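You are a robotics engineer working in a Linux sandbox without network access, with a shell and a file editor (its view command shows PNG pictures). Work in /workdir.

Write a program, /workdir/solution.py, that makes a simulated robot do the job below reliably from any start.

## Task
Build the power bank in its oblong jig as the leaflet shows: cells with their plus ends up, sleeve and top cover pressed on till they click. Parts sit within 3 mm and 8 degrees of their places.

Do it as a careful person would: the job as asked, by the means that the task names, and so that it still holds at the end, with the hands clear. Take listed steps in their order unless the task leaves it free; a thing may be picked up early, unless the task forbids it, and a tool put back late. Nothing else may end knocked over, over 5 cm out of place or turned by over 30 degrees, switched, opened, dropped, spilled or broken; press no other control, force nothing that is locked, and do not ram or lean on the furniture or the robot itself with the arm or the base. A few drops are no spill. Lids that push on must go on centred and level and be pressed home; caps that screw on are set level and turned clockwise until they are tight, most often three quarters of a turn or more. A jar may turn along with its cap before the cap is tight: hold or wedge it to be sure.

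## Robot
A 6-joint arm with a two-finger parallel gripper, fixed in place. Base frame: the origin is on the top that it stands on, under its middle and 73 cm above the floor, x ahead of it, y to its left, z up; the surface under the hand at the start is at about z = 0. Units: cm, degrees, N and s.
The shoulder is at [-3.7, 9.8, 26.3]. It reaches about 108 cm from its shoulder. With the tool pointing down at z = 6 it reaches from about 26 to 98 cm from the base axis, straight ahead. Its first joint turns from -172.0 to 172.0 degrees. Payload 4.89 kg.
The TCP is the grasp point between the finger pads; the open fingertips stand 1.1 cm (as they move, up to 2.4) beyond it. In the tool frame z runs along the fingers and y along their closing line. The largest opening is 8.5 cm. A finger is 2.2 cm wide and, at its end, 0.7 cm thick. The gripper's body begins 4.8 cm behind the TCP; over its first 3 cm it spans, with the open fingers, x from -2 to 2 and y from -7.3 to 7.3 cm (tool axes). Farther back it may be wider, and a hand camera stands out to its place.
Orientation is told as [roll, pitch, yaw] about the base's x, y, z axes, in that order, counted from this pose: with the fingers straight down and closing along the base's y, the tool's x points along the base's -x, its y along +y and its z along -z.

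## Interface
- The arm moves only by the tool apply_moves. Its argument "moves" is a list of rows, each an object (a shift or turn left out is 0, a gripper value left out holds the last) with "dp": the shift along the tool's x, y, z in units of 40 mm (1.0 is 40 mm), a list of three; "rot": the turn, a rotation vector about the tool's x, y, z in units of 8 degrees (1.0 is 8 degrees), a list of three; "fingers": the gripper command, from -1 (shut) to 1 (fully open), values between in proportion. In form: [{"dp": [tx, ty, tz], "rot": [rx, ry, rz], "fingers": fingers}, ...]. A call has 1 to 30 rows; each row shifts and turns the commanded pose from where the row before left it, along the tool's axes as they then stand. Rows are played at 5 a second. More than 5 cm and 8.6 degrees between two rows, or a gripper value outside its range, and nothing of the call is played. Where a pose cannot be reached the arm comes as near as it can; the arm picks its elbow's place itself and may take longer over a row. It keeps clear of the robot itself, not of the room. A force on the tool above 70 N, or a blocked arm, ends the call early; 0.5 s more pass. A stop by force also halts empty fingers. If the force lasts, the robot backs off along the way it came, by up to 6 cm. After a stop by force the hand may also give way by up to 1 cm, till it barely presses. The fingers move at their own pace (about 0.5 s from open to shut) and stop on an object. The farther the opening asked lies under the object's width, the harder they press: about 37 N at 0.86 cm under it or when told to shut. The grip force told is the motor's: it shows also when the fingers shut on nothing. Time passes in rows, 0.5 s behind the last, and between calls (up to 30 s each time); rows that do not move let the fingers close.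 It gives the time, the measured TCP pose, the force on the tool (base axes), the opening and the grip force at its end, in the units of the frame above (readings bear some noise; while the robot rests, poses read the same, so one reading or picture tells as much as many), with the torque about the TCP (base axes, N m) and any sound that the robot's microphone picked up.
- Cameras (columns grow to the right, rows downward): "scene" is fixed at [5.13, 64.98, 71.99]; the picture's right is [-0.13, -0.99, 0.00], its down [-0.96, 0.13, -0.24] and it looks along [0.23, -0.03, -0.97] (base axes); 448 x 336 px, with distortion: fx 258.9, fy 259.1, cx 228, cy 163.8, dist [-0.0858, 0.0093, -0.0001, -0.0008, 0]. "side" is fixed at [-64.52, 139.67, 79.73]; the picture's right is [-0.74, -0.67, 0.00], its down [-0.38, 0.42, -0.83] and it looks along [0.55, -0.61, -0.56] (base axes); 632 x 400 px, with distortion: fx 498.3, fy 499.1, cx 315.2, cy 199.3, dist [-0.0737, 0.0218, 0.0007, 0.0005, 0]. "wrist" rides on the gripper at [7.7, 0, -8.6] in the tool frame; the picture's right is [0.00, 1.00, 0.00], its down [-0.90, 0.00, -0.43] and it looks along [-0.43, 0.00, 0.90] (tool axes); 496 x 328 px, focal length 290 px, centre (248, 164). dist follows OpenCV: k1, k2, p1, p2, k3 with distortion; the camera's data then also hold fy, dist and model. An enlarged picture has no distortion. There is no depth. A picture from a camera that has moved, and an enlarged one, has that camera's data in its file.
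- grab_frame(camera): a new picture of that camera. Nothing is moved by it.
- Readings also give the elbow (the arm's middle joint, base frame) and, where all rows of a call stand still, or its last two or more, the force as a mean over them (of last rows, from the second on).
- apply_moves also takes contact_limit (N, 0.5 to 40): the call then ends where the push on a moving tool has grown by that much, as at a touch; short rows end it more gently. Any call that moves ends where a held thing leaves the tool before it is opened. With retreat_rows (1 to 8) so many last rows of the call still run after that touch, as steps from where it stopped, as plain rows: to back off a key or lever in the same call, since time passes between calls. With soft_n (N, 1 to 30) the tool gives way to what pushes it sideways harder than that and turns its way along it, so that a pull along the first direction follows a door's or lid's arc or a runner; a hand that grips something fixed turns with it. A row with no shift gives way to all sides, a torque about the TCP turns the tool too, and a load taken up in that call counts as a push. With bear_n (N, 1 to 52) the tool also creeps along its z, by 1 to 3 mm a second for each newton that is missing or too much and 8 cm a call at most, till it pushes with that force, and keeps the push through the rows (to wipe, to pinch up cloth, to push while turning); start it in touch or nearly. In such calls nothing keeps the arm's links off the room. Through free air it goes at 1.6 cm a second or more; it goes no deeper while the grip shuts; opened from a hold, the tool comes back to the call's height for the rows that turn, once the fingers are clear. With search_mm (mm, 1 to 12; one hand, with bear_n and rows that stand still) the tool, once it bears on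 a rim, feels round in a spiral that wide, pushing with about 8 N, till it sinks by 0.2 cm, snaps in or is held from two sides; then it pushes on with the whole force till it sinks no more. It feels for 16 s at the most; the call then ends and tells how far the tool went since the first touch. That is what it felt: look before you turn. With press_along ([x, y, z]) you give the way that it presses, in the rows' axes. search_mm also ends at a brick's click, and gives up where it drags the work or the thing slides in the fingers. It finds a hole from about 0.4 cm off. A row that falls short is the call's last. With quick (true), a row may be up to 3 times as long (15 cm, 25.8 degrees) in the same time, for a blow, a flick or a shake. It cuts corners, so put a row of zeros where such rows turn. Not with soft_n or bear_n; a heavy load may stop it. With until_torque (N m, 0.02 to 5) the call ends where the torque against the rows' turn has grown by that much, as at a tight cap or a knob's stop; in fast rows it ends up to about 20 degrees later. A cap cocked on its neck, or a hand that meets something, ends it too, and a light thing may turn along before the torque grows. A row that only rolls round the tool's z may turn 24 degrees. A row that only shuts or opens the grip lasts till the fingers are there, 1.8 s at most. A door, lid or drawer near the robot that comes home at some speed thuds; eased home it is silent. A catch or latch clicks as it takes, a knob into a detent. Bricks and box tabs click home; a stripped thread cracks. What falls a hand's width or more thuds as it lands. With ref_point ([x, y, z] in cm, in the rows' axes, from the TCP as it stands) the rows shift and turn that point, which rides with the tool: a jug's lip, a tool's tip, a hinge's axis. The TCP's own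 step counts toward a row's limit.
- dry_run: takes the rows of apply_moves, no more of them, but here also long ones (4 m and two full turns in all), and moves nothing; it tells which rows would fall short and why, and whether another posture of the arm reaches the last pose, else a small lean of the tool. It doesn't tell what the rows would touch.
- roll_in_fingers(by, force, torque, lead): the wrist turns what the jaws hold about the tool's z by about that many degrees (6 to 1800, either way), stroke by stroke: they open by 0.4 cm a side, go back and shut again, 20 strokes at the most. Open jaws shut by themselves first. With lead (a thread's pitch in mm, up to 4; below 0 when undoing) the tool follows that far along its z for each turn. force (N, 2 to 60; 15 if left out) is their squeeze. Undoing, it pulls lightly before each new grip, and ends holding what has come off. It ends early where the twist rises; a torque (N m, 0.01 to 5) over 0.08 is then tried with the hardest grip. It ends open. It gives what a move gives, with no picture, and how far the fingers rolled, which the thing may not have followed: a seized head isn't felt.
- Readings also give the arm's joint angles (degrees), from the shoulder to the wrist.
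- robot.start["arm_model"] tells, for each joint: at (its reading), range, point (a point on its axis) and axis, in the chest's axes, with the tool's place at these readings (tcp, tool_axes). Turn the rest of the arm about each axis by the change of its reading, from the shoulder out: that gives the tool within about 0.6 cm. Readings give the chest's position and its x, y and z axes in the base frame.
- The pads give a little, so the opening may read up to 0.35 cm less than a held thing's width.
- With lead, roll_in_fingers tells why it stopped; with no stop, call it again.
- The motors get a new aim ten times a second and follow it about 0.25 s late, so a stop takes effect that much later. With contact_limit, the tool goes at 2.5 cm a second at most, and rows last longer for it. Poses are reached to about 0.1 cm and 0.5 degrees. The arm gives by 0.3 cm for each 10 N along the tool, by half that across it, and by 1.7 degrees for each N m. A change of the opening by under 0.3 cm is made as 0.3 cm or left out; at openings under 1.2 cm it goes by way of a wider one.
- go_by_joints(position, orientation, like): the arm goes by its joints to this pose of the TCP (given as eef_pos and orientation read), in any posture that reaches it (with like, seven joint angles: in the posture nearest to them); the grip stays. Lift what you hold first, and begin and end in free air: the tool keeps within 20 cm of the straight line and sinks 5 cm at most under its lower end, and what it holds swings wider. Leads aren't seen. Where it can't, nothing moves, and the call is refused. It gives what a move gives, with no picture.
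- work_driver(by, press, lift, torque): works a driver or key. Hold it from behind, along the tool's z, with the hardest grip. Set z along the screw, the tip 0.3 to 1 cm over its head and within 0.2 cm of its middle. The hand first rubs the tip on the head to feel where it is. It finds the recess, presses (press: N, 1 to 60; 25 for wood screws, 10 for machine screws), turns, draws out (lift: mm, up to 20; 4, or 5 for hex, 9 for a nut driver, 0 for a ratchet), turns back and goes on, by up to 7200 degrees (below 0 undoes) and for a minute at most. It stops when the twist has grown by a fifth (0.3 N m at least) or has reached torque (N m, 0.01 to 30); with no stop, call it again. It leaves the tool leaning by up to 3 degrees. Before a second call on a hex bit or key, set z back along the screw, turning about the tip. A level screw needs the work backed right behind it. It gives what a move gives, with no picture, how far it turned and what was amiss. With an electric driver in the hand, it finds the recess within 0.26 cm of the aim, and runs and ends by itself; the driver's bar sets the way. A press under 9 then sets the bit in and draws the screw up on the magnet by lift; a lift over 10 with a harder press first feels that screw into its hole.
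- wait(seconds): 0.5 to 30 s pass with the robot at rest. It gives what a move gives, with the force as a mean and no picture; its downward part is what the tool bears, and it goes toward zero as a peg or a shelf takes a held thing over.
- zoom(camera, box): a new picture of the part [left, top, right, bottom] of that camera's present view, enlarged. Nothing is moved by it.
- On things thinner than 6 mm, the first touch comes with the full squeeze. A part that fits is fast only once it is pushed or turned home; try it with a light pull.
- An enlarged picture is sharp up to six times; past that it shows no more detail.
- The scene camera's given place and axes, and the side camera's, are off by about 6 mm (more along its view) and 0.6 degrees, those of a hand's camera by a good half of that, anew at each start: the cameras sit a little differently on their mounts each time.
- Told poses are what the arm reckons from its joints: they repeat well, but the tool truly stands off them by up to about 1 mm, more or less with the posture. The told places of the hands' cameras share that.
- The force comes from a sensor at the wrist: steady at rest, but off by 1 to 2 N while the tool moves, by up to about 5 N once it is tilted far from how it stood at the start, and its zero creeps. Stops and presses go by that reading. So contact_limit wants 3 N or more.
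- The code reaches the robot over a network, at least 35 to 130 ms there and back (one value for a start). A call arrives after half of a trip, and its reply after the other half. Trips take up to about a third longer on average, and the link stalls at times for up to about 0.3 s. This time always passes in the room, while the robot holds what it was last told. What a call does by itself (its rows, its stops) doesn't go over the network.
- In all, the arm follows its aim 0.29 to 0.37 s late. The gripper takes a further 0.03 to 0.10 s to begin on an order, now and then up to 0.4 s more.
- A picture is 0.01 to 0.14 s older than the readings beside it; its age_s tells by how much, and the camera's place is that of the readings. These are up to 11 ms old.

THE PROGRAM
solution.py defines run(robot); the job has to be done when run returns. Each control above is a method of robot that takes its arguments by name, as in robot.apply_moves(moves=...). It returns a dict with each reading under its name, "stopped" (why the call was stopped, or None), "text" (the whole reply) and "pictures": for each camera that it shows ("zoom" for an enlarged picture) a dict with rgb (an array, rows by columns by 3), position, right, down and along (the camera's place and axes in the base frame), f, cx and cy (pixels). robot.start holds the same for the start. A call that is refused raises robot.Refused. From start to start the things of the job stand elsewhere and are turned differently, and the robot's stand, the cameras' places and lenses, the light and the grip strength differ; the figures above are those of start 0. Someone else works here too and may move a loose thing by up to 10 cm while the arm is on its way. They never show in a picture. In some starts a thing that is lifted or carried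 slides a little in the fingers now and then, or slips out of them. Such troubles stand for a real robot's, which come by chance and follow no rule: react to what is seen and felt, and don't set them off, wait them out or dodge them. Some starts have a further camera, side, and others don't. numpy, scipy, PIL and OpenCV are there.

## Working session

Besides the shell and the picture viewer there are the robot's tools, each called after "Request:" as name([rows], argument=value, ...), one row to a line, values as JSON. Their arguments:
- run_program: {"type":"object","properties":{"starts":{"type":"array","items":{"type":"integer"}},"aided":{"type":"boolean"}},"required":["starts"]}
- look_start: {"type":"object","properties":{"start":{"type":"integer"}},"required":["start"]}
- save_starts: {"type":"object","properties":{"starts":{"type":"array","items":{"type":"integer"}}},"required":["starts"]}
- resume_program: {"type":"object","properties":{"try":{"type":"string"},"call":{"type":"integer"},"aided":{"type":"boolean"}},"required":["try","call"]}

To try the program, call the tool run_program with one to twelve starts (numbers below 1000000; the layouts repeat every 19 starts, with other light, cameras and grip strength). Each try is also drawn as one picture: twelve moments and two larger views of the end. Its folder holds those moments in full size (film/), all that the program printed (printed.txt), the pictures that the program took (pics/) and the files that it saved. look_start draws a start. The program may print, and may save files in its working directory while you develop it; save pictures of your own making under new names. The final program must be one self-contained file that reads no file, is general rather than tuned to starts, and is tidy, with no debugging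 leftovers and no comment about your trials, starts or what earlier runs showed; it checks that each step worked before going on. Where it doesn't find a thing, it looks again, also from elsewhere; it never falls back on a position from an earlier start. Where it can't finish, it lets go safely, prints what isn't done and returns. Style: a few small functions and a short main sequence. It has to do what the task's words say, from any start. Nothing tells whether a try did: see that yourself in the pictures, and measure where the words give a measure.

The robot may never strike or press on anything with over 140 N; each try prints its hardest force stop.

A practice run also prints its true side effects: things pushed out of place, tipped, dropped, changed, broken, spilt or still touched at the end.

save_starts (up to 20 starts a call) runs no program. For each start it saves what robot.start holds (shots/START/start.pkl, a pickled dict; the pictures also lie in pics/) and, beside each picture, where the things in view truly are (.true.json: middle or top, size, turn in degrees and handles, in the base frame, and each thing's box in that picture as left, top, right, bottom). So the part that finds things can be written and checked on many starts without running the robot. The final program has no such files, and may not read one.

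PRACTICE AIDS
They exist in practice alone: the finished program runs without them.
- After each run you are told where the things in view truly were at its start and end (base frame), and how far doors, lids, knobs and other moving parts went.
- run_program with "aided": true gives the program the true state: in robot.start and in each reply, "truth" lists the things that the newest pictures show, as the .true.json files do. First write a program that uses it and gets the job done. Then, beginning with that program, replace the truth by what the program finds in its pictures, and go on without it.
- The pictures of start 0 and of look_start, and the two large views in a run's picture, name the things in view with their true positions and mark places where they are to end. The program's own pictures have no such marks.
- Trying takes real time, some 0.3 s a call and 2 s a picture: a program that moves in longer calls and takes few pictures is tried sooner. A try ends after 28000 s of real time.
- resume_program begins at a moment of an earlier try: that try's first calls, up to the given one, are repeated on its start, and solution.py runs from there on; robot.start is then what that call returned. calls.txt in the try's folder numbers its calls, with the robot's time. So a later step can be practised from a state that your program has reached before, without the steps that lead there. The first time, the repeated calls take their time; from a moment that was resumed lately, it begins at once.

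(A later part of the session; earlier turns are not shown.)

```bash
cd /workdir && cat src/d_arm.py src/e_bench.py
```

```text
# ------------------------------------------------------------------ the arm

SHOULDER = np.array([6, 0, 26.3])
UPPER_ARM, FOREARM, WRIST_SIDE, WRIST_OUT, HAND = 42.5, 39.2, 13.4, 10.0, 24.2
JOINT_RANGE = np.array([[-168, 168], [-14, 110], [7, 160], [-62, 268], [25, 155], [-173, 173]])
LINK_RADII = (7, 6.5, 6.5, 4.6)
DOWN = pose(pitch=180)
CAMERA = pose((7.7, 0, -8.6), pitch=-25.6) @ pose(yaw=90)
OPEN = 8.5
HOUSING = [box(4, 14.6, -9.5, -4.8), box(8, 8, -14, -7, 3), box(8, 5, -13.5, -7, x=7)]
BODY = skin(HOUSING, 1.5)


def joints(T):
    """The joint angles for a tool pose, elbow up, or None where it is out of reach."""
    wrist = T[:3, 3] - HAND * T[:3, 2] - SHOULDER
    if np.hypot(*wrist[:2]) < 2 * WRIST_SIDE:
        return None
    base = np.arctan2(wrist[1], wrist[0]) - np.arcsin(WRIST_SIDE / np.hypot(*wrist[:2]))
    ahead, left = np.array([[np.cos(base), np.sin(base), 0], [-np.sin(base), np.cos(base), 0]])
    out = np.cross(T[:3, 2], left)
    out /= norm(out) + 1e-12
    r, h = (wrist - WRIST_OUT * out) @ ahead, wrist[2] - WRIST_OUT * out[2]
    bend = np.arccos(np.clip((r * r + h * h - UPPER_ARM ** 2 - FOREARM ** 2) / (2 * UPPER_ARM * FOREARM), -1, 1))
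    lift = np.arctan2(r, h) - np.arctan2(FOREARM * np.sin(bend), UPPER_ARM + FOREARM * np.cos(bend))
    q = np.degrees([base, lift, bend, lift + bend + np.arctan2(out[2], out @ ahead),
                    np.arccos(T[:3, 2] @ left), np.arctan2(T[:3, 1] @ out, -T[:3, 0] @ out)])
    return q if np.all((q > JOINT_RANGE[:, 0]) & (q < JOINT_RANGE[:, 1])) else None


def links(q):
    """The tool pose at some joint angles, and the arm's centre line from elbow to gripper."""
    elbow = pose(SHOULDER, q[0], q[1]) @ pose((0, 0, UPPER_ARM), pitch=q[2])
    wrist = elbow @ pose((0, 0, FOREARM), pitch=-q[3])
    T = wrist @ pose((WRIST_OUT, WRIST_SIDE, 0), roll=90 - q[4]) @ DOWN @ pose((0, 0, HAND), q[5])
    return T, np.array([elbow[:3, 3], wrist[:3, 3], apply(wrist, np.array([0, WRIST_SIDE, 0])),
                        apply(T, -HAND * UP), apply(T, -12 * UP)])


def tip(opening):
    """How far the fingertips stand beyond the TCP."""
    return np.sqrt(5.75 ** 2 - (opening / 2 - 0.57) ** 2) - 3.3


def fingers(opening):
    end = tip(opening)
    return [box(2.2, thick, end - back, end - front, y=side * (opening + thick) / 2)
            for side in (-1, 1) for thick, back, front in ((0.75, 1.9, 0), (1.4, 4.5, 1.9))]


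def hand(opening):
    """Solids in the tool frame that enclose the gripper and its camera."""
    end = tip(opening)
    knuckles = [box(3.2, 3.2, -6, end - 4.2, y=side * (opening / 2 + 1.6)) for side in (-1, 1)]
    return fingers(opening) + knuckles + HOUSING


class Arm:
    """Moves the tool; `aim` is the commanded pose, `T` the measured one and `load` the width of what it holds."""

    def __init__(self, robot):
        self.robot, self.snapped, self.load = robot, False, 0
        self.read(robot.start)
        self.aim = self.T

    def read(self, reply):
        roll, pitch, yaw = reply['orientation']
        self.T = pose(reply['eef_pos'], yaw, pitch, roll) @ DOWN
        self.q = np.delete(reply['joint angles'], 2)
        self.opening, self.force, self.text = reply['grip_width'], np.array(reply['ft_force']), reply['text']
        if reply['stopped'] and 'as was asked' not in reply['stopped']: log('   STOPPED', reply['stopped'][:100], self.force)  # dev
        if 'heard' in self.text: log('   heard', self.text.split('heard')[1][:40].strip())  # dev
        self.snapped |= 'snap' in self.text or 'click' in self.text
        if self.opening < self.load - 0.4:
            self.aim, self.load = self.T, 0
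            log('   slipped', show(self.T @ DOWN), self.opening, reply['stopped'])
            raise Trouble('a part has slipped out of the fingers')
        return reply['stopped'] or 'out of reach' in self.text

    def play(self, poses, **options):
        """Goes through poses, one to a row. Tells whether it has got to the last."""
        for first in range(0, len(poses), 30):
            batch = poses[first:first + 30]
            steps = [between(A, B) for A, B in zip([self.aim] + batch, batch)]
            rows = [{'dp': (d[:3] / 4).tolist(), 'rot': (d[3:] / 8).tolist()} for d in steps]
            stopped = self.read(self.robot.apply_moves(moves=rows, **options))
            self.aim = self.T if stopped else batch[-1]
            if stopped:
                log('   stop:', str(stopped)[:150].split('; the commanded')[0], self.text.split('chest axes')[1].split('\n')[1:], show(self.T @ DOWN), self.opening)
                return False
        return True

    def line(self, goal, step=2.0, **options):
        d = between(self.aim, goal)
        count = int(max(norm(d[:3]) / step, norm(d[3:]) / 6)) + 1
        return self.play([self.aim @ twist(d * k / count) for k in range(1, count + 1)], **options)

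    def settle(self, goal):
        """Reaches a pose closely, ending with a step too big for the arm's dead band."""
        for _ in range(2):
            d = between(self.aim, goal)
            count = int(max(norm(d[:3]) / 1.5, norm(d[3:]) / 5)) + 1
            way = [raised(self.aim @ twist(d * k / count), 0.3) @ pose(yaw=1.5) for k in range(1, count + 1)]
            self.play(way + [goal, goal])
            self.aim, miss = self.T, between(goal, self.T)
            if norm(miss[:3]) < 0.05 and norm(miss[3:]) < 0.25:
                return

    def grip(self, opening):
        self.load = 0
        self.read(self.robot.apply_moves(moves=[{'fingers': float(np.clip(2 * opening / OPEN - 1, -1, 1))}]))

    def rest(self):
        self.read(self.robot.wait(seconds=0.5))


def sweep(stops):
    """Joint angles along a way through some postures, near enough together for one row each."""
    way = []
    for a, b in zip(stops, stops[1:]):
        probes = [links(q)[0] for q in np.linspace(a, b, 9)]
        steps = np.array([between(A, B) for A, B in zip(probes, probes[1:])])
        count = int(8 * max(norm(steps[:, :3], axis=1).max() / 3, norm(steps[:, 3:], axis=1).max() / 7,
                            abs(b - a).max() / 64)) + 1
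        way += list(np.linspace(a, b, count + 1)[1:])
    return way


def above(T, height):
    """A posture with the tool at least so high over T, drawn in as far as the reach asks."""
    inward = np.r_[SHOULDER[:2] - T[:2, 3], 0]
    for share in np.r_[0:0.4:0.02, -0.02:-0.4:-0.02]:
        q = joints(pose(share * inward) @ raised(T, max(0, height - T[2, 3])))
        if q is not None:
            return q
    return None


# ------------------------------------------------------------------ moving over the bench and looking at it

class Room:
    """The points that the arm has to keep clear of."""

    def __init__(self, points):
        self.points = np.r_[points, [[0, 0, -99]]]
        self.tree = cKDTree(self.points)

    def gap(self, T, opening, load=None):
        """How far the arm at a tool pose keeps from everything; load is a held part and its pose in the tool."""
        q = joints(T)
        if q is None:
            return -9
        line = links(q)[1]
        spine = np.linspace(line[:-1], line[1:], 8)
        near = apply(inv(T), self.points[self.tree.query_ball_point(apply(T, -3 * UP), 18)])
        gaps = [(np.minimum(self.tree.query(spine)[0], spine[..., 2]) - LINK_RADII).min(),
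                apply(T, BODY)[:, 2].min() - 0.5, distance(hand(opening), near).min(initial=9)]
        if load:
            gaps.append(distance(load.part.solids, apply(inv(load.T), near)).min(initial=9))
        return min(gaps)


class Bench:
    """What is known of the bench. The pose of a held thing is kept in the tool frame."""

    def __init__(self, robot):
        self.robot, self.arm, self.mount = robot, Arm(robot), CAMERA
        self.lens = robot.start['pictures']['wrist']
        self.stack, self.loose, self.held = [], [], None
        self.fixtures = self.furniture = np.zeros((0, 3))
        self.spots, self.doubted, self.tried = [], [], []

    def room(self, *without):
        return Room(np.concatenate([self.furniture] + [t.points() for t in self.stack + self.loose if t not in without]))

    def missing(self):
        """The parts whose whereabouts are not known."""
        parts = [step.part for step in LEAFLET]
        for thing in self.stack[1:] + self.loose:
            parts.remove(thing.part)
        return parts

    def summit(self):
        return max(thing.points()[:, 2].max() for thing in self.stack)

    def on_jig(self, thing):
        return np.all(abs(apply(inv(self.stack[0].T), thing.middle())[:2]) < (4.5, 3.5))

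    def screens(self, thing):
        return [(t.part.solids, t.T) for t in self.stack + self.loose
                if t is not thing and norm(t.middle() - thing.middle()) < 14]

    def travel(self, goal):
        """Goes to a tool pose, as high over the bench as the things on the way ask."""
        arm, room = self.arm, self.room()
        ends = [(T[:2, 3], room.gap(T, arm.opening, self.held)) for T in (arm.T, goal)]
        hanging = np.r_[skin(fingers(arm.opening)), self.held.points() if self.held else BODY]

        def free(T, margin):
            needed = min(margin, *(gap + 0.25 * norm(T[:2, 3] - at) for at, gap in ends)) - 0.2
            floor = min(8, *(apply(end, hanging)[:, 2].min() + norm((T - end)[:2, 3]) for end in (arm.T, goal)))
            return apply(T, hanging)[:, 2].min() > floor - 0.5 and room.gap(T, arm.opening, self.held) > needed

        for margin, height in itertools.product((2.5, 1.2, 0.5), (0, 11, 14, 17, 19, 21, 24, 28, 34, 42, 52)):
            stops = [arm.q, above(arm.T, height), above(goal, height), joints(goal)]
            if all(q is not None for q in stops):
                way = [links(q)[0] for q in sweep(stops)]
                if all(free(T, margin) for T in way[1:]):
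                    if not arm.play(way + [goal]):
                        raise Trouble('the arm was stopped on its way')
                    return
        raise Trouble('there is no free way')

    def snap(self, target, size):
        """An enlarged picture of a point and so much round it."""
        X = apply(inv(self.arm.T @ self.mount), target)
        f, whole = self.lens['f'], np.array(self.lens['rgb'].shape[1::-1])
        half = whole / 2 * np.clip(f * size / X[2] / whole[1], 1 / 6, 1)
        centre = np.clip(X[:2] / X[2] * f + whole / 2, half, whole - half)
        return View(self.zoom(np.r_[centre - half, centre + half]), self)

    def zoom(self, frame):
        return self.robot.zoom(camera='wrist', box=[int(round(side)) for side in frame])['pictures']['zoom']

    def overview(self, T):
        """Goes to a pose and takes the camera's whole view, pieced together at twice the size."""
        self.travel(T)
        self.arm.rest()
        whole = self.robot.grab_frame(camera='wrist')['pictures']['wrist']
        height, width = whole['rgb'].shape[:2]
        rgb = cv2.resize(whole['rgb'], None, fx=2, fy=2).astype(np.float32)
        for x, y in itertools.product((0, width), (0, height)):
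            tile, region = self.zoom(np.array([x, y, x + width, y + height]) / 2)['rgb'], rgb[y:y + height, x:x + width]
            tile = tile.astype(np.float32) + 25
            region[:] = tile * cv2.GaussianBlur(region + 25, (0, 0), 6) / cv2.GaussianBlur(tile, (0, 0), 6) - 25
        return View({**whole, 'rgb': rgb, **{key: 2 * whole[key] for key in ('f', 'cx', 'cy')}}, self)

    def view(self, T, target, size):
        self.travel(T)
        self.arm.rest()
        return self.snap(target, size)

    def two_views(self, thing, margin=1):
        """Pictures of a thing from two sides."""
        room, views, target = self.room(), [], thing.middle()
        screens, options = self.screens(thing), []
        for bearing, slant, way in itertools.product(range(0, 360, 30), (28, 45), (24, 32)):
            T = vantage(target, bearing, slant, way)
            if room.gap(T, self.arm.opening) > 2:
                eye = (T @ CAMERA)[:3, 3]
                covered = [hidden(solids, apply(inv(P), thing.points()[::5]), apply(inv(P), eye)) for solids, P in screens]
                options.append((bearing, T, slant + 2 * way + 300 * np.any(covered, axis=0).mean()))
        taken = None
        for _ in range(2):
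            if not options:
                raise Trouble(f'the {thing.part.name} cannot be seen from close by')
            taken, T, _ = min(options, key=lambda o: o[2] + 0.3 * abs(joints(o[1]) - self.arm.q).max()
                              + (0 if taken is None else 100 * abs(np.cos(np.radians(o[0] - taken)))))
            views.append(self.view(T, target, thing.size + margin))
        return views

    def locate(self, thing):
        """Looks at a thing from close by and corrects its pose. Tells whether it is there."""
        views = self.two_views(thing)
        seen = refine(self, thing, views, (0.2, 0.2, 0.2, 2, 2, 2))
        if seen:
            right_way_round(thing, views)
        return seen


def refine(bench, thing, views, spread):
    """Fits a thing to some views; it counts as lying level unless they show otherwise. Tells whether it is seen."""
    solids, screens, axes = thing.part.solids, bench.screens(thing), pose(thing.middle())
    T, support = best_fit((0.3, 1), solids, views, thing.T, spread, screens, axes)
    if thing.part in ROUND:
        T = pose(T[:3, 3], heading(T[:3, 2]), angle(T[:3, 2], UP))
    level = Thing(thing.part, T).turned(squared(T))
    if norm(between(level, T)[3:]) < 25 / thing.size:
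        T, support = fit(solids, views, level, (0.05, 0.05, 0.05, 0, 0, 0.5), screens, axes)
    note('refine', thing.part, views, thing.T, T, support, screens)
    if support > 0.6:
        thing.T = T
    return support > 0.6


def search(bench, thing, views):
    """Tries a thing in all attitudes round its middle, the likely ones first, and takes the one that fits best."""
    solids, screens, fits = thing.part.solids, bench.screens(thing), []

    def attempt(guess, spread):
        T, support = fit(solids, views, guess, spread, screens, pose(apply(guess, thing.centre)))
        points = sum(len(visible_edges(view, solids, T, screens)[0]) for view in views)
        fits.append(((support - 0.5) * points * (apply(T, thing.skin)[:, 2].min() > -0.5), support, T))
        fits.sort(key=lambda entry: -entry[0])

    attempt(thing.T, (0.3, 0.3, 0.3, 5, 5, 5))
    for tilt in (0, 90, 180, 30, 150, 60, 120):
        spins = (0,) if thing.part in ROUND or tilt % 180 == 0 else (0, 90) if tilt == 90 else (0, 45, 90, 135)
        for yaw, spin in itertools.product(range(0, 360 if tilt % 90 else 180, 30), spins):
            attempt(thing.turned(pose(yaw=yaw, pitch=tilt) @ pose(yaw=spin)), (0.7, 0.7, 0.5, 10, 10, 10))
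        if tilt != 0 and fits[0][1] > 0.8:
            break
    for _, _, T in fits[:3]:
        for flip in (pose(), pose(yaw=180), pose(pitch=180), pose(roll=180)):
            attempt(Thing(thing.part, T).turned(T @ flip), (0.2, 0.2, 0.2, 3, 3, 3))
    log('  search', thing.part.name, len(fits), [(round(e), round(s, 2), round(angle(T[:3, 2], UP))) for e, s, T in fits[:6]])
    _, support, thing.T = fits[0]
    return support


def vantage(target, bearing, slant, way):
    """The tool pose from which the camera sees a point, clear of the fingers, from so far away."""
    sight = pose(CAMERA[:3, 3], pitch=-17) @ pose(way * UP)
    return pose(target, bearing, -slant) @ DOWN @ inv(sight)


def calibrate(bench, jig):
    """Finds how the camera sits on the hand, and where the jig is, from views all round the jig."""
    screws = np.array([[s.x, s.y, s.high] for s in JIG.solids[3:]])
    room, sightings, facing = bench.room(), [], heading(jig.T[:2, 3] - SHOULDER[:2])
    for turn, slant, way, aside in ((-130, 15, 28, 0), (-90, 45, 30, 9), (-45, 5, 36, -12), (0, 50, 26, 0), (0, 20, 42, 16),
                                    (45, 10, 26, -7), (90, 40, 36, -12), (130, 20, 30, 9)):
        T = vantage(jig.middle(), facing + turn, slant, way) @ pose((0, aside, 0))
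        if room.gap(T, OPEN) > 2:
            view = bench.view(T, jig.middle(), 16)
            seen, support = fit(JIG.solids, [view], jig.T, (0.4, 0.4, 0.3, 0.5, 0.5, 1.5), bench.screens(jig))
            note('calib', JIG, [view], jig.T, seen, support, bench.screens(jig))
            if support > 0.6:
                sightings.append((view, view.project(apply(seen, screws))))
    if len(sightings) < 4:
        raise Trouble('the jig cannot be seen well enough')

    def misses(d):
        X = apply(jig.T @ pose(d[6:9], d[9]), screws)
        return np.concatenate([(v.project(X, v.tool @ CAMERA @ twist(d[:6])) - uv).ravel() * 30 / v.f for v, uv in sightings]
                              + [0.02 * d[:6], 0.5 * X[:1, 2] - 0.55])

    result = least_squares(misses, np.zeros(10), loss='soft_l1', f_scale=0.02)
    d = result.x
    bench.mount, jig.T = CAMERA @ twist(d[:6]), jig.T @ pose(d[6:9], d[9])
    log('calib', d, show(jig.T), 'rms mm', result.fun.std() * 10, len(sightings))
```

```bash
cd /workdir && cat src/f_finding.py
```

```text
# ------------------------------------------------------------------ finding things

class Chart:
    """The edges that some views show, laid out on level planes round a point."""

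    def __init__(self, views, centre, reach, step):
        self.views, self.step, self.layers = [(view, view.clear()) for view in views], step, {}
        self.grid = np.moveaxis(np.mgrid[-reach:reach:step, -reach:reach:step], 0, 2) + centre[:2]

    def layer(self, z):
        """The edge at each place, as the two parts of a complex number with twice its angle."""
        if z not in self.layers:
            X, total, count = np.dstack([self.grid, np.full(self.grid.shape[:2], z)]), 0, 0.3
            for view, clear in self.views:
                uv = view.project(X).astype(np.float32)
                image, valid = view.sample(uv), cv2.remap(clear, uv, None, cv2.INTER_NEAREST)
                edge = ((cv2.Sobel(image, -1, 1, 0) - 1j * cv2.Sobel(image, -1, 0, 1)) ** 2).sum(2)
                total, count = total + valid * edge / (abs(edge) + 0.3), count + valid
            self.layers[z] = [np.pad(part / count, 60).astype(np.float32) for part in (total.real, total.imag)]
        return self.layers[z]

    def match(self, part, attitude, yaws):
        """For each place how well the part's edges fit there, and at which yaw they fit best."""
        eye = apply(inv(attitude), 1000 * UP)
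        X, D = edges(part.solids, eye, 0.6)
        keep = ~hidden(part.solids, X, eye) & (abs(D @ attitude[2, :3]) < 0.5)
        X, D = apply(attitude, X[keep]), D[keep] @ attitude[:3, :3].T
        size, best, best_yaw = len(self.grid), -1, 0
        for yaw in yaws:
            turn, score = np.exp(1j * np.radians(yaw)), np.zeros((size, size), np.float32)
            for at, edge, z in zip(X @ [1, 1j, 0] * turn / self.step, (D @ [1, 1j, 0] * turn) ** 2 / len(X), X[:, 2]):
                row, column = 60 + round(at.real), 60 + round(at.imag)
                for plane, weight in zip(self.layer(round(z * 5) / 5), (edge.real, edge.imag)):
                    cv2.scaleAdd(plane[row:row + size, column:column + size], weight, score, score)
            best, best_yaw = np.maximum(best, score), np.where(score > best, yaw, best_yaw)
        return best, best_yaw

    def candidates(self, part, attitude, yaws, count):
        score, yaw = self.match(part, attitude, yaws)
        tops = np.argwhere((score == cv2.dilate(score, np.ones((9, 9)))) & (score > 0.15))
        tops = sorted(map(tuple, tops), key=lambda at: -score[at])[:count]
        return [(score[at], pose((*self.grid[at], 0), yaw[at]) @ attitude) for at in tops]


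def likeness(thing, views):
    """How near the colour on top of a thing is to that of its part, from 0 to 1."""
    solids, middle = thing.part.solids, thing.middle()
    X = thing.skin[~hidden(solids, thing.skin + 0.05 * thing.T[2, :3], thing.centre + 1000 * thing.T[2, :3])]
    X = apply(thing.T, X[distance(solids, X + 0.05 * thing.T[2, :3]) > 0.03])
    tints = [view.tints(middle + (X - middle) * [0.8, 0.8, 1], []) for view in views]
    tints = [np.median(t, axis=0) for t in tints if len(t) > 0.9 * len(X)]
    if not tints:
        return 0
    return np.exp(-norm((np.median(tints, axis=0) - thing.part.tints) / [0.5, 0.5, 0.9], axis=1).min() ** 2)


def find_jig(bench):
    """Rises and looks all round for the jig, from one place after another."""
    bench.arm.grip(0)
    high = above(bench.arm.T, 46)
    bench.travel(links(high)[0])
    for swing, turn in itertools.product((0, -12, 12), (0, -55, -110, -165, 55, 110)):
        view = bench.overview(links(np.r_[high[0] + swing, high[1:5], turn])[0])
        for score, guess in Chart([view], view.T[:3, 3], 75, 0.3).candidates(JIG, np.eye(4), range(0, 180, 5), 2):
            log('scan', swing, turn, score, show(guess))
            if score > 0.3:
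                close = bench.snap(guess[:3, 3], 18)
                T, support = fit(JIG.solids, [close], guess, (0.5, 0.5, 0.5, 0, 0, 3))
                note('jig', JIG, [close], guess, T, support)
                if support > 0.65:
                    return Thing(JIG, T)
    raise Trouble('the jig is not to be seen')


def survey(bench, aside=0):
    """Pairs of views in all directions from high over the jig or beside it: steep ones, and flat ones between."""
    centre = apply(bench.stack[0].T, np.array([aside, 0, 0]))
    facing, pairs = heading(centre - SHOULDER), []
    bench.arm.grip(0)
    for turn, lean in [(-158, 45), *zip(range(-135, 136, 45), itertools.cycle((9, 35))), (158, 45)]:
        T = pose(centre + 68 * UP, facing + turn, -lean) @ DOWN @ pose(HAND * UP)
        postures = [above(T @ pose((0, y, 0)), 0) for y in (-4, 4)]
        if all(q is not None for q in postures):
            pairs.append([bench.overview(links(q)[0]) for q in postures])
    keep(bench, pairs)  # dev
    return pairs


def steep(pairs):
    return [view for pair in pairs for view in pair if view.tool[2, 2] < -0.9]


def stereo(pair):
    """The points on edges that two views from side by side both show."""
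    left, right = pair
    base = right.T[:3, 3] - left.T[:3, 3]
    down = np.cross(left.T[:3, 2], base)
    axes = np.array([u / norm(u) for u in (base, down, np.cross(base, down))])
    row, column = np.mgrid[:left.rgb.shape[0], -200:left.rgb.shape[1]]
    rays = np.dstack([column - left.centre[0], row - left.centre[1], np.full(row.shape, left.f)]) @ axes
    uvs = [view.project(view.T[:3, 3] + rays).astype(np.float32) for view in pair]
    images = [np.clip((view.sample(uv) - 3.2) * 100, 0, 255).astype(np.uint8) for view, uv in zip(pair, uvs)]
    matcher = cv2.StereoSGBM_create(16, 192, 5, 400, 2400, 1, 31, 15, 150, 1, cv2.STEREO_SGBM_MODE_SGBM_3WAY)
    shift = matcher.compute(*images) / 16
    there = np.dstack([column + 200 - shift, row]).astype(np.float32)
    uvs[1] = cv2.remap(uvs[1], there, None, cv2.INTER_LINEAR)
    clear = [cv2.remap(view.clear(), uv, None, cv2.INTER_NEAREST) > 0 for view, uv in zip(pair, uvs)]
    a, b = (cv2.Sobel(view.sample(uv), -1, 1, 0) for view, uv in zip(pair, uvs))
    alike = cv2.blur((2 * a * b).sum(2), (9, 9)) > 0.8 * cv2.blur((a * a + b * b).sum(2), (9, 9))
    sure = (shift > 16) & clear[0] & clear[1] & alike & (abs(a).max(2) > 0.25)
    X = left.T[:3, 3] + rays[sure] * (norm(base) / shift[sure])[:, None]
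    return X - np.median(np.r_[0, X[abs(X[:, 2]) < 0.7, 2]]) * UP


def relief(bench, pairs):
    """Points on all that stands on the bench."""
    X = np.concatenate([stereo(pair) for pair in pairs])
    X = X[(X[:, 2] > 0.65) & (norm(X[:, :2] - bench.stack[0].T[:2, 3], axis=1) < 70)]
    X = X[(X[:, 2] < 14) | (norm(X[:, :2] - SHOULDER[:2], axis=1) > 28)]
    cubes, counts = np.unique(np.rint(X / [0.6, 0.6, 0.4]), axis=0, return_counts=True)
    X = cubes[counts > 2] * [0.6, 0.6, 0.4]
    return X[cKDTree(X).query_ball_point(X, 1.2 + X[:, 2] / 6, return_length=True) > 3 + X[:, 2]]


def apart(X, things, gap):
    """Those points that keep a gap from some things."""
    for thing in things:
        X = X[distance(thing.part.solids, apply(inv(thing.T), X)) > gap]
    return X


def map_furniture(bench, X):
    """Notes what stands on the bench beside the fixtures and the known things, as columns of points."""
    X = apart(X, bench.stack + bench.loose, 1.3)
    X = X[np.argsort(-X[:, 2])]
    X = X[np.unique(X[:, :2], axis=0, return_index=True)[1]]
    bench.furniture = np.concatenate([bench.fixtures] + [X[X[:, 2] > down] - down * UP for down in np.arange(0, 60, 1.5)])


def kinds(parts):
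    return {part.name: part for part in parts}.values()


def attitudes(part):
    """The ways in which a part may lie, each with the yaws that look different."""
    thing = Thing(part, np.eye(4))
    yield np.eye(4), [0] if part in ROUND else range(0, 180, 5)
    if part in (PLATE, BOARD):
        yield pose(UP), range(0, 180, 5)
    if part is SLEEVE:
        yield thing.resting(pose(roll=90)), range(0, 180, 5)


def take_stock(bench, pairs):
    """Looks for the missing parts in the ways in which parts are laid out."""
    views = steep(pairs)
    chart, found = Chart(views, bench.stack[0].T[:3, 3], 52, 0.2), []
    for part in kinds(bench.missing()):
        for attitude, yaws in attitudes(part):
            for score, T in chart.candidates(part, attitude, yaws, 20):
                thing = Thing(part, T)
                doubts = sum(t.part is part and norm(t.middle() - thing.middle()) < 1.5 for t in bench.doubted)
                if len(apart(T[None, :3, 3] + UP / 2, bench.stack, 0.3)):
                    found.append((score * likeness(thing, views) * 0.7 ** doubts, thing))
    known = len(bench.loose)
    for score, thing in sorted(found, key=lambda entry: -entry[0]):
        alone = all(norm((thing.middle() - t.middle())[:2]) > 1.5 for t in bench.stack + bench.loose)
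        DEV['stock'].append((score, thing.part.name, thing.T, alone, thing.part in bench.missing()))  # dev
        if score > 0.2 and thing.part in bench.missing() and alone:
            bench.loose.append(thing)
            log('  found', thing.part.name, score, show(thing.T))
    for thing in bench.loose[known:]:
        refine(bench, thing, views, (0.3, 0.3, 0.3, 5, 5, 3))
        bench.fixtures = apart(bench.fixtures, [thing], 1.3)


def novelties(bench, X, trace):
    """The middles of clumps of points that belong to nothing known; big ones near a trace come first."""
    X = X[(X[:, 2] < 20) & (abs(norm(X[:, :2] - SHOULDER[:2], axis=1) - 68) < 40)]
    X = apart(X, bench.stack + bench.loose, 0.6)
    X = X[cKDTree(bench.fixtures).query(X)[0] > 1 + X[:, 2] / 20]
    labels = fclusterdata(X, 2.5, 'distance') if len(X) > 1 else np.zeros(len(X), int)
    clumps = [X[labels == label] for label in set(labels) if sum(labels == label) > 3]
    clumps.sort(key=lambda clump: (15 + norm((clump.mean(0) - trace)[:2])) ** 2 / len(clump))
    log('  clumps', [(len(c), c.mean(0).round(1).tolist()) for c in clumps[:6]])
    return [clump.mean(0) for clump in clumps[:4]]


def find_stray(bench, middle, views):
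    """Looks whether a missing part lies, in any way, round some point."""
    def merit(thing, views):
        return search(bench, thing, views) * likeness(thing, views) ** 0.5

    near = sorted(views, key=lambda view: angle(middle - view.T[:3, 3], view.T[:3, 2] - 0.2 * view.T[:3, 1]))[:4]
    things = [Thing(part, pose(middle - Thing(part, pose()).centre)) for part in kinds(bench.missing())]
    score, thing = max(((merit(thing, near), thing) for thing in things), key=lambda entry: entry[0])
    log('  stray', thing.part.name, score, show(thing.T))
    if score > 0.4 and all(norm(thing.middle() - t.middle()) > 1.2 for t in bench.loose):
        close = bench.two_views(thing, 3)
        score = merit(thing, close)
        log('  close', score, show(thing.T))
        if score > 0.55 and refine(bench, thing, close, (0.1, 0.1, 0.1, 2, 2, 2)):
            right_way_round(thing, close)
            bench.loose.append(thing)


def look_again(bench, aside):
    """Surveys the bench anew, and finds the parts that are no longer where they were."""
    trace, pairs = bench.arm.T[:3, 3], survey(bench, aside)
    views, X = [view for pair in pairs for view in pair], relief(bench, pairs)
    bench.loose = [thing for thing in bench.loose if refine(bench, thing, steep(pairs), (0.2, 0.2, 0.2, 2, 2, 2))]
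    log('missing', [part.name for part in bench.missing()])
    map_furniture(bench, X)
    for middle in novelties(bench, X, trace):
        if bench.missing():
            find_stray(bench, middle, views)
    take_stock(bench, pairs)
    map_furniture(bench, X)


def face_leaflet(bench):
    """Turns the jig's pose so that its y points to the leaflet, and fences off the back, where walls and signs may be."""
    jig, tall = bench.stack[0], bench.furniture[bench.furniture[:, 2] > 14]
    if not len(tall):
        raise Trouble('the leaflet is not to be seen')
    if np.median(apply(inv(jig.T), tall)[:, 1]) < 0:
        jig.T = jig.T @ pose(yaw=180)
    back = np.percentile(apply(inv(jig.T), tall)[:, 1], 90) + 2
    fence = [lattice([x], [back - np.clip(abs(x) - 30, 0, 13)], range(0, 80, 2)) for x in range(-80, 80, 2)]
    bench.fixtures = apply(jig.T, np.concatenate(fence))
    bench.furniture = np.r_[bench.furniture, bench.fixtures]


def get_to_know(bench):
    """Finds the jig, the parts and the free places between them."""
    jig = find_jig(bench)
    bench.stack.append(jig)
    pairs = survey(bench)
    map_furniture(bench, relief(bench, pairs))
    face_leaflet(bench)
    calibrate(bench, jig)
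    take_stock(bench, pairs)
    map_furniture(bench, relief(bench, pairs))
    bench.fixtures = np.concatenate([bench.furniture] + [apply(t.T, skin([REST])) for t in bench.loose if t.part is PLATE])
    corners = np.concatenate([jig.points()] + [thing.middle()[None] for thing in bench.loose])
    sides = ConvexHull(corners[:, :2]).equations
    grid = apply(jig.T, lattice(range(-40, 41, 2), range(-24, 25, 2), [0])) * [1, 1, 0]
    bench.spots = [at for at in grid if (sides @ [*at[:2], 1]).max() < -1 and 40 < norm((at - SHOULDER)[:2]) < 85]
```

```bash
cd /workdir && cat src/g_handling.py src/h_main.py; cat dev/devlog.py; cat tmp/mock.py; cat tools/build.py
```

```text
# ------------------------------------------------------------------ handling

Grasp = namedtuple('Grasp', 'width T cost')
LEEWAY = 0.9
LEANS = range(-60, 61, 5)


def grasps(thing, leans):
    """Ways to grip a thing as it lies, with the tool's pose in the thing's own frame."""
    floor = thing.points()[:, 2].min() + 0.08
    for rank, grip in enumerate(thing.part.grips):
        for yaw, over in itertools.product(grip.yaws, (0, 90, 180, 270)):
            frame = pose(grip.height * UP, yaw, over)
            if over:
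                frame = pose(max(grip.height, 1.45 * (thing.part in ROUND)) * UP, yaw, over) @ pose(-0.6 * UP)
            _, askew, upright, height = (thing.T @ frame)[2]
            rise = max(0, 0.05 + abs(askew) * (grip.width / 2 + 1.2) - height)
            if upright > 0.7 and abs(askew) < 0.6 and rise < 0.4:
                frame = frame @ pose(rise * UP)
                for lean in leans:
                    slope, _, _, height = (thing.T @ frame @ pose(pitch=lean) @ DOWN)[2]
                    aside = np.sign(slope) * np.clip(1.1 - max(0, height - floor) / (abs(slope) + 1e-6), 0, 1.1)
                    T = frame @ pose(pitch=lean) @ DOWN @ pose((aside * (abs(slope) > 0.1), 0, -tip(grip.width)))
                    yield Grasp(grip.width, T, 0.5 * rank + abs(lean) / 20)


def ease(room, T, width):
    """The cost of bringing the open hand to a pose along its fingers; infinite where it is not free."""
    corners = apply(T, np.array([[x, y * width / 2, tip(width)] for x in (-1.1, 1.1) for y in (-1, 1)]))
    gap = 1.5 if T[2, 2] < -0.4 and corners[:, 2].min() > -0.3 else 0
    for back in (0, 2, 4.5):
        gap = gap and min(gap, room.gap(T @ pose(-back * UP), min(OPEN, width + LEEWAY)))
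        if gap < 0.04:
            return np.inf
    return abs(joints(T)[5]) / 400 + 4 * abs(T[2, 1]) - gap


def plan(bench, room, thing, goals, leans):
    """The easiest grasp that can take a thing to one of some poses, with that pose, or None."""
    picks = []
    for grasp in grasps(thing, leans):
        T = thing.T @ grasp.T
        tries = sum(norm(between(T, tried) / [1.5, 1.5, 1.5, 20, 20, 20]) < 1 for tried in bench.tried)
        if tries < 3:
            picks.append((grasp.cost + 3 * tries + ease(room, T, grasp.width), grasp))
    best, least, cheapest = None, np.inf, sorted(goals, key=lambda entry: entry[0])
    for cost, grasp in sorted(picks, key=lambda entry: entry[0]):
        for extra, goal in cheapest:
            if cost + extra - 1.3 < least:
                total = cost + extra + ease(room, goal @ grasp.T, grasp.width)
                if total < least:
                    best, least = (grasp, goal), total
    return best


def pick(bench, thing, grasp):
    """Grips a thing, after a last look at it, and lifts it."""
    arm = bench.arm
    log('pick', thing.part.name, show(thing.T @ grasp.T @ DOWN), grasp.width)
    bench.tried.append(thing.T @ grasp.T)
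    arm.grip(grasp.width + LEEWAY)
    bench.travel(thing.T @ grasp.T @ pose(-4.5 * UP))
    arm.settle(thing.T @ grasp.T @ pose(-3.5 * UP))
    view = bench.snap(thing.middle(), thing.size)
    T, support = fit(thing.part.solids, [view], thing.T, (0.1, 0.1, 0, 0, 0, 1), bench.screens(thing), pose(thing.middle()))
    note('pre', thing.part, [view], thing.T, T, support, bench.screens(thing))
    if support < 0.6 or norm(between(thing.T, T)[:3]) > 0.3:
        raise Trouble(f'the {thing.part.name} is no longer where it was')
    if not arm.line(thing.T @ grasp.T, contact_limit=6):
        raise Trouble(f'the fingers met something on their way to the {thing.part.name}')
    arm.grip(grasp.width - 0.6 if thing.part is PLATE else 0)
    log('  grip', arm.opening, grasp.width, arm.force)
    if abs(arm.opening - grasp.width) > 0.3:
        raise Trouble(f'the {thing.part.name} is not between the fingers')
    bench.loose.remove(thing)
    lift = 2 + (max(0, bench.summit() - thing.points()[:, 2].min()) if bench.on_jig(thing) else 0)
    bench.held, arm.load, thing.T = thing, arm.opening, inv(arm.T) @ thing.T
    if not arm.line(raised(arm.aim, lift)):
        raise Trouble(f'the {thing.part.name} did not come up')


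def check_hold(bench):
    """Sees how the held thing sits in the fingers. Tells how far it has slid."""
    arm, thing = bench.arm, bench.held
    arm.rest()
    view, guess = bench.snap(apply(arm.T, thing.middle()), thing.size + 1), arm.T @ thing.T
    scales = [(1, 1, 1, 1, 1, 1), (2.5, 1, 3, 1, 3, 1), (5, 1, 6, 1, 8, 2), (3, 1, 15, 1, 5, 2)]
    T, support = best_fit(scales, thing.part.solids, [view], guess, (0.1, 0.05, 0.1, 0.5, 1.5, 0.5), axes=arm.T)
    note('hand', thing.part, [view], guess, T, support)
    log('  in hand', between(arm.T, T @ inv(thing.T)), support, arm.opening)
    if support < 0.5:
        raise Trouble(f'the {thing.part.name} has slid in the fingers')
    thing.T = inv(arm.T) @ T


def let_go(bench):
    """Opens the hand and draws it back. Gives the thing that it held."""
    arm, thing = bench.arm, bench.held
    arm.grip(arm.opening + LEEWAY)
    if thing:
        thing.T, bench.held = arm.T @ thing.T, None
        bench.loose.append(thing)
    back = arm.aim @ pose(-4.5 * UP)
    for _ in range(3):
        if arm.line(back):
            break
    return thing


def bring(bench, goal, height):
    """Brings the held thing so high over a pose."""
    bench.travel(raised(goal, height) @ inv(bench.held.T))
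    check_hold(bench)


def lower(bench, goal, height, force):
    """Lowers the held thing from a height until it touches. Tells how far over a pose it has stopped."""
    arm, thing = bench.arm, bench.held
    arm.settle(raised(goal, height) @ inv(thing.T))
    arm.line(raised(goal, -0.5 if force else 0) @ inv(thing.T), step=0.3, contact_limit=force or 6)
    log('  PUT', thing.part.name, between(goal, arm.T @ thing.T), arm.force, arm.snapped)
    return (arm.T @ thing.T)[2, 3] - goal[2, 3]


def press(bench):
    """Pushes the held thing down until it clicks."""
    arm = bench.arm
    arm.rest()
    start = arm.force[2]
    for _ in range(25):
        if arm.snapped or arm.force[2] - start > 40 or not arm.play([raised(arm.aim, -0.15)]):
            break
        log('  press', (arm.T @ bench.held.T)[2, 3], arm.force, arm.snapped)
    arm.line(raised(arm.aim, arm.T[2, 3] - arm.aim[2, 3]))
    return arm.snapped


def free_places(bench, thing, attitude):
    """Poses on the free spots for a thing in some attitude, with costs. Lying, it is best put with its top to the arm."""
    tree, T = bench.room(thing).tree, thing.resting(attitude)
    radius, spots = norm(apply(T, thing.skin)[:, :2], axis=1).max(), []
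    for at in bench.spots:
        gap = tree.query(at + UP)[0] - radius
        if gap > 0.8 and norm((at - bench.stack[0].middle())[:2]) > 13:
            spots.append((norm(at - thing.middle()) / 50 - min(gap, 8) / 4, at))
    spots.sort(key=lambda spot: spot[0])
    places = [(cost, pose(at, yaw) @ T) for cost, at in spots[:24:2] for yaw in range(0, 360, 30)]
    return [(cost + P[:2, 2] @ (P[:3, 3] - SHOULDER)[:2] / 20, P) for cost, P in places]


def rearrange(bench, thing):
    """Moves a thing to a free spot, upright or else as far turned up as can be. Tells whether there is a way."""
    tilt = 90 if thing.part in ROUND + (SLEEVE,) else 75
    halfway = [pose(pitch=tilt), pose(roll=tilt)] if thing.T[2, 2] < -0.4 else []
    for attitude in [np.eye(4)] + halfway + [squared(thing.T)]:
        found = plan(bench, bench.room(thing), thing, free_places(bench, thing, attitude), LEANS)
        if found:
            log('rearrange', thing.part.name, show(found[1]), show(found[1] @ found[0].T @ DOWN))
            pick(bench, thing, found[0])
            bring(bench, found[1], 2.5)
            lower(bench, found[1], 1, 4)
            let_go(bench)
            return True
    return False


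def make_way(bench, thing):
    """Moves a neighbour that keeps the hand from a thing. Tells whether there is one."""
    near = sorted((t for t in bench.loose if t is not thing), key=lambda t: norm(t.middle() - thing.middle()))[:3]
    for count in range(1, len(near) + 1):
        if plan(bench, bench.room(thing, *near[:count]), thing, [(0, thing.T)], LEANS):
            return any(bench.locate(t) and rearrange(bench, t) for t in near[count - 1::-1])
    return False


def drag(bench, thing):
    """Draws a thing that cannot be gripped into the open, under the shut fingertips. Tells whether there is a way."""
    arm, room, X = bench.arm, bench.room(thing), thing.points()
    top, facing = np.r_[thing.middle()[:2], X[:, 2].max()], heading(thing.middle() - SHOULDER)
    touches = [pose(top, facing + turn, -lean) @ pose((1.1, 0, tip(0)), flip) @ DOWN for turn, lean, flip
               in itertools.product(range(-60, 61, 10), range(10, 61, 5), (0, 180))]
    T = min(touches, key=lambda T: ease(room, T, 0) + T[2, 2])
    shifts = [apply(pose(yaw=course), np.array([way, 0, 0])) for course in range(0, 360, 15) for way in (5, 9)]
    shifts = [shift for shift in shifts if all(room.gap(pose(k * shift) @ T, 0) > 0.5
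              and room.tree.query(X + k * shift)[0].min() > 0.6 for k in (0.3, 0.6, 1))]
    if ease(room, T, 0) == np.inf or not shifts:
        return False
    shift = min(shifts, key=lambda s: norm((top + s - SHOULDER)[:2]) - min(room.tree.query(top + s)[0], 12))
    log('drag', thing.part.name, show(T @ DOWN), shift)
    arm.grip(0)
    bench.travel(T @ pose(-3 * UP))
    arm.line(T @ pose(-0.8 * UP))
    arm.line(raised(arm.aim, -1.5), step=0.3, contact_limit=5)
    log('  touch', between(T, arm.T), arm.force)
    arm.line(raised(arm.aim, -0.2))
    log('  bear', between(T, arm.T), arm.force)
    arm.line(pose(shift) @ arm.aim, step=0.5)
    log('  dragged', show(arm.T @ DOWN), arm.force)
    arm.line(raised(arm.aim, 2))
    thing.T = pose(shift) @ thing.T
    return True


# ------------------------------------------------------------------ the job

def seat(bench, step):
    """The pose in which a step's part is to end."""
    jig, base = bench.stack[0], next(thing for thing in bench.stack if thing.part is step.base)
    yaw = heading(base.T[:3, 0]) + 180 * (base.T[:3, 0] @ jig.T[:3, 0] < 0)
    return pose((*base.T[:2, 3], jig.T[2, 3] + step.z), yaw) @ pose((step.x, step.y, 0))


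def seats(bench, step):
    """Poses in which the part may be let go, with their costs. Between its neighbours a cell slides home by itself."""
    drops = {CELL.name: (0, 1.25), PLATE.name: (0, 0.35)}.get(step.part.name, (0,))
    return [(drop, raised(seat(bench, step), drop) @ pose(yaw=yaw)) for drop in drops for yaw in step.yaws]


def fetch(bench, step):
    """Takes up a step's part, first moving it or its neighbours if need be. Gives the pose to bring it to."""
    goals = seats(bench, step)
    for _ in range(7):
        things = [thing for thing in bench.loose if thing.part is step.part]
        if not things:
            raise Trouble(f'the {step.part.name} is not to be seen')
        things.sort(key=lambda thing: norm(thing.middle() - bench.stack[0].middle()))
        thing = next((t for t in things if bench.on_jig(t) or plan(bench, bench.room(t), t, goals[::3], (0,))), things[0])
        if not bench.locate(thing):
            bench.loose.remove(thing)
            bench.doubted.append(thing)
            raise Trouble(f'the {step.part.name} is no longer where it was')
        for leans in [(0,)] if step.part in CLICKING else [(0,), range(-15, 16, 5)]:
            found = plan(bench, bench.room(thing), thing, goals, leans)
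            if found:
                pick(bench, thing, found[0])
                return found[1]
        if not (rearrange(bench, thing) or make_way(bench, thing) or drag(bench, thing)):
            raise Trouble(f'the {step.part.name} cannot be gripped')
    raise Trouble(f'the {step.part.name} cannot be brought to its place')


def put_in(bench, step, goal):
    """Lowers the held part into its place, presses it on if it has to click, and lets go."""
    arm, dropping = bench.arm, goal[2, 3] > seat(bench, step)[2, 3] + 0.1
    height = bench.summit() + 0.5 - goal[2, 3]
    for _ in range(3):
        bring(bench, goal, height + 1.5)
        short = height - 0.3
        for _ in range(2):
            short = lower(bench, goal, short + 0.3, 0 if dropping else 4 if step.part in ROUND else 6)
            if (short < 0.4 and press(bench)) if step.part in CLICKING else short < 0.3:
                thing = let_go(bench)
                thing.T = raised(thing.T, seat(bench, step)[2, 3] - thing.T[2, 3])
                return
        arm.line(raised(arm.aim, height + 1.5 - short), step=1)
    raise Trouble(f'the {step.part.name} does not go in')


def check_seat(bench, step):
    """Looks whether the step's part sits in its place, and if so counts it to the stack."""
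    place = seat(bench, step)
    thing = next((t for t in bench.loose if t.part is step.part and norm((t.T - place)[:3, 3]) < 1), None)
    if thing is None:
        return False
    seen = bench.locate(thing)
    miss = min((between(place @ pose(yaw=yaw), thing.T) for yaw in step.yaws), key=norm)
    log('PLACED', step.part.name, seen, miss, show(inv(bench.stack[0].T) @ thing.T))
    fits = seen and norm(miss[:2]) < 0.35 and abs(miss[2]) < 0.25 and norm(miss[3:5]) < 6 and abs(miss[5]) < 8
    done = bench.arm.snapped if step.part in CLICKING else fits
    if done:
        bench.loose.remove(thing)
        bench.stack.append(thing)
    return done


def free_hand(bench):
    """Puts down what the hand still holds, on a free spot if it can, and draws the hand back."""
    arm, thing, room = bench.arm, bench.held, bench.room()
    with suppress(Trouble):
        arm.rest()
    if arm.load:
        places = free_places(bench, thing, squared(arm.T @ thing.T))
        places.sort(key=lambda place: place[0] + ease(room, place[1] @ inv(thing.T), arm.load))
        for _, goal in places[:1]:
            with suppress(Trouble):
                bench.travel(raised(goal, 4) @ inv(thing.T))
    if arm.load:
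        with suppress(Trouble):
            arm.line(raised(arm.aim, -0.5 - apply(arm.T, thing.points())[:, 2].min()), step=0.3, contact_limit=4)
    if not arm.load:
        bench.held = None
    if arm.T[2, 3] < 20 or arm.load:
        let_go(bench)


def install(bench, step):
    """Builds in one part. After any trouble it looks over the whole bench again, from one place after another."""
    bench.tried, bench.arm.snapped = [], False
    for aside in [None] + [0, 0, 10, -10] * 3:
        try:
            if aside is not None:
                look_again(bench, aside)
            if not check_seat(bench, step):
                put_in(bench, step, fetch(bench, step))
                if not check_seat(bench, step):
                    raise Trouble(f'the {step.part.name} does not sit in its place')
            return
        except (Trouble, bench.robot.Refused) as trouble:
            log('TROUBLE', trouble)
            last = trouble
            free_hand(bench)
    raise last


def run(robot):
    bench = Bench(robot)
    try:
        get_to_know(bench)
        for step in LEAFLET:
            install(bench, step)
        bench.travel(links(above(bench.arm.T, 35))[0])
        print('The power bank is built.')
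    except (Trouble, robot.Refused) as trouble:
        missing = [step.part.name for step in LEAFLET[max(0, len(bench.stack) - 1):]]
        print(f'Stopped because {trouble}. Not built in: {", ".join(missing)}.')
    finally:  # dev
        dump()
import pickle, time
DEV = dict(surveys=[], stock=[], n=0, fits=[], robot=None, t0=time.time())
def log(*a):
    print('[%5.0f]' % (time.time() - DEV['t0']), *[np.round(np.asarray(x, float), 2).tolist() if isinstance(x, (np.ndarray, float, np.floating)) else x for x in a], file=open('log.txt', 'a'), flush=True)
def show(T):
    return np.r_[T[:3, 3], Rotation.from_matrix(T[:3, :3]).as_euler('xyz', degrees=True)[::-1]]
def overlay(view, solids, T, screens=()):
    im = (255 * (view.rgb[:, :, ::-1] / 255.) ** .75).astype(np.uint8).copy()
    X, D = visible_edges(view, solids, T, list(screens))
    if len(X):
        off, w = peaks(probe(view, X, D, lambda d: T @ twist(d), np.zeros(6), 6)[0], 1.2)
        for p, o, ww in zip(view.project(apply(T, X)), off, w):
            cv2.circle(im, tuple(np.rint(p * 16).astype(int).tolist()), 14, (0, 255, 0) if ww > 0 and abs(o) < 1.5 else (0, 0, 255), -1, cv2.LINE_AA, 4)
    return im
def note(tag, part, views, guess, T, support, screens=()):
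    DEV['n'] += 1
    log('fit%03d' % DEV['n'], tag, part.name, show(T), 'sup', support, 'd', between(guess, T))
    if views[0].rgb.shape[1] > 600: return
    ims = [overlay(v, part.solids, T, screens) for v in views[:4]]
    ims = [cv2.resize(i, (496, 328)) for i in ims]
    cv2.imwrite('fit%03d_%s_%s.jpg' % (DEV['n'], tag, part.name.split()[-1]), np.hstack(ims), [cv2.IMWRITE_JPEG_QUALITY, 88])
    DEV['fits'].append(dict(n=DEV['n'], tag=tag, part=part.name, guess=guess, T=T, support=support, screens=[([tuple(s) for s in S], P) for S, P in screens],
                            views=[pack(v) for v in views if v.rgb.shape[1] < 600]))
def pack(v):
    return dict(rgb=np.clip(v.rgb + 0.5, 0, 255).astype(np.uint8), tool=v.tool, T=v.T, f=v.f, centre=v.centre, opening=v.opening, given=v.given)
def keep(bench, pairs):
    DEV['surveys'].append(dict(pairs=[[pack(v) for v in pair] for pair in pairs], fixtures=bench.fixtures.astype(np.float32), spots=bench.spots, mount=bench.mount,
        stack=[(t.part.name, t.T) for t in bench.stack], loose=[(t.part.name, t.T) for t in bench.loose]))
def dump():
    pickle.dump(DEV['fits'], open('fits.pkl', 'wb'))
    pickle.dump(DEV['surveys'], open('surveys.pkl', 'wb'))


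import sys,time,os; sys.path[:0]=['/workdir/tools']
from sv import *
os.chdir('/workdir/tmp')
def bench_of(L):
    d=pickle.load(open(f'/workdir/tmp/stock{L}.pkl','rb'))
    b=Bench.__new__(Bench); b.stack=[Thing(JIG,d['J'])]; b.furniture=d['furniture']; b.doubted=[]; b.tried=[]; b.held=None; b.mount=CAMERA
    b.loose=[Thing(PARTS[n],T) for n,T in d['loose']]
    for t in b.loose:
        u=min((u for u in d['truth'] if NAMES.get(u['name']) is t.part),key=lambda u:norm(t.middle()-u['centre']))
        sh=np.array(u['centre'])-t.middle()
        if norm(sh)>1: 
            t.T=pose(sh*[1,1,0])@t.T; b.furniture=b.furniture[distance(t.part.solids, apply(inv(t.T), b.furniture)) > 1.3]
        if t.part is not BOARD or abs(t.T[2,2])>.999:
            t.T=pose(t.middle()*[1,1,0]+UP*(t.part is PLATE))@t.resting(squared(t.T))
    jig=b.stack[0]
    tall = apply(inv(jig.T), b.furniture[b.furniture[:, 2] > 14])
    if np.median(tall[:, 1]) < 0: jig.T = jig.T @ pose(yaw=180)
    corners = np.concatenate([jig.points()] + [thing.middle()[None] for thing in b.loose])
    sides = ConvexHull(corners[:, :2]).equations
    grid = apply(jig.T, np.mgrid[-40:41:2, -24:25:2, 0:1].reshape(3, -1).T) * [1, 1, 0]
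    b.spots = [at for at in grid if (sides @ [*at[:2], 1]).max() < -1 and 40 < norm((at - SHOULDER)[:2]) < 85]
    b.locate=lambda t: True; b.travel=lambda T: EV.append(('drag',round(angle(T[:3,2],-UP)),0)); b.arm=NS(grip=lambda o:0,line=lambda *a,**k:1,aim=np.eye(4),T=np.eye(4),force=0)
    return b
EV=[]
def m_pick(b,t,g):
    b.loose.remove(t); b.held=t; EV.append((t.part.name,round(angle((t.T@g.T)[:3,2],-UP)),round(b.room().gap(t.T@g.T,min(OPEN,g.width+LEEWAY)),2)))
def m_lower(b,goal,h,f): b.held.T=goal; EV[-1]+=('moved',)
def m_let(b):
    t=b.held; b.loose.append(t); b.held=None; return t
lib.bring=lambda *a:0; lib.pick=m_pick; lib.lower=m_lower; lib.let_go=m_let; lib.log=lambda *a:None
if __name__=='__main__':
  for L in map(int,sys.argv[1:]):
    b=bench_of(L); EV.clear(); t0=time.time(); fails=[]
    for step in LEAFLET:
        try:
            goal=fetch(b,step); t=b.held; b.held=None
            pass
        except Trouble as e:
            t=next(t for t in b.loose if t.part is step.part); b.loose.remove(t); goal=seat(b,step); fails.append((str(e),np.round(t.middle()-SHOULDER).tolist()))
        t.T=raised(goal,seat(b,step)[2,3]-goal[2,3]); b.stack.append(t)
    print(L,round(time.time()-t0),[e for e in EV if len(e)>3 or e[2]<.3],'FAIL' if fails else '',fails or '',flush=True)
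import sys, glob, re
mode = sys.argv[1] if len(sys.argv) > 1 else 'dev'
extra = sys.argv[2:]
files = sorted(glob.glob('/workdir/src/*.py'))
text = ''.join(open(f).read() for f in files)
if mode == 'final':
    text = ''.join(l for l in text.splitlines(True) if not re.match(r'\s*(log|note|dump)\(', l) and not l.rstrip().endswith('# dev'))
    text = text.rstrip() + '\n'
else:
    text += '\n\n' + open('/workdir/dev/devlog.py').read() + ''.join(open(f).read() for f in extra)
open('/workdir/solution.py' if mode != 'lib' else '/workdir/dev/lib.py', 'w').write(text)
print(mode, len(text.splitlines()), 'lines')
```

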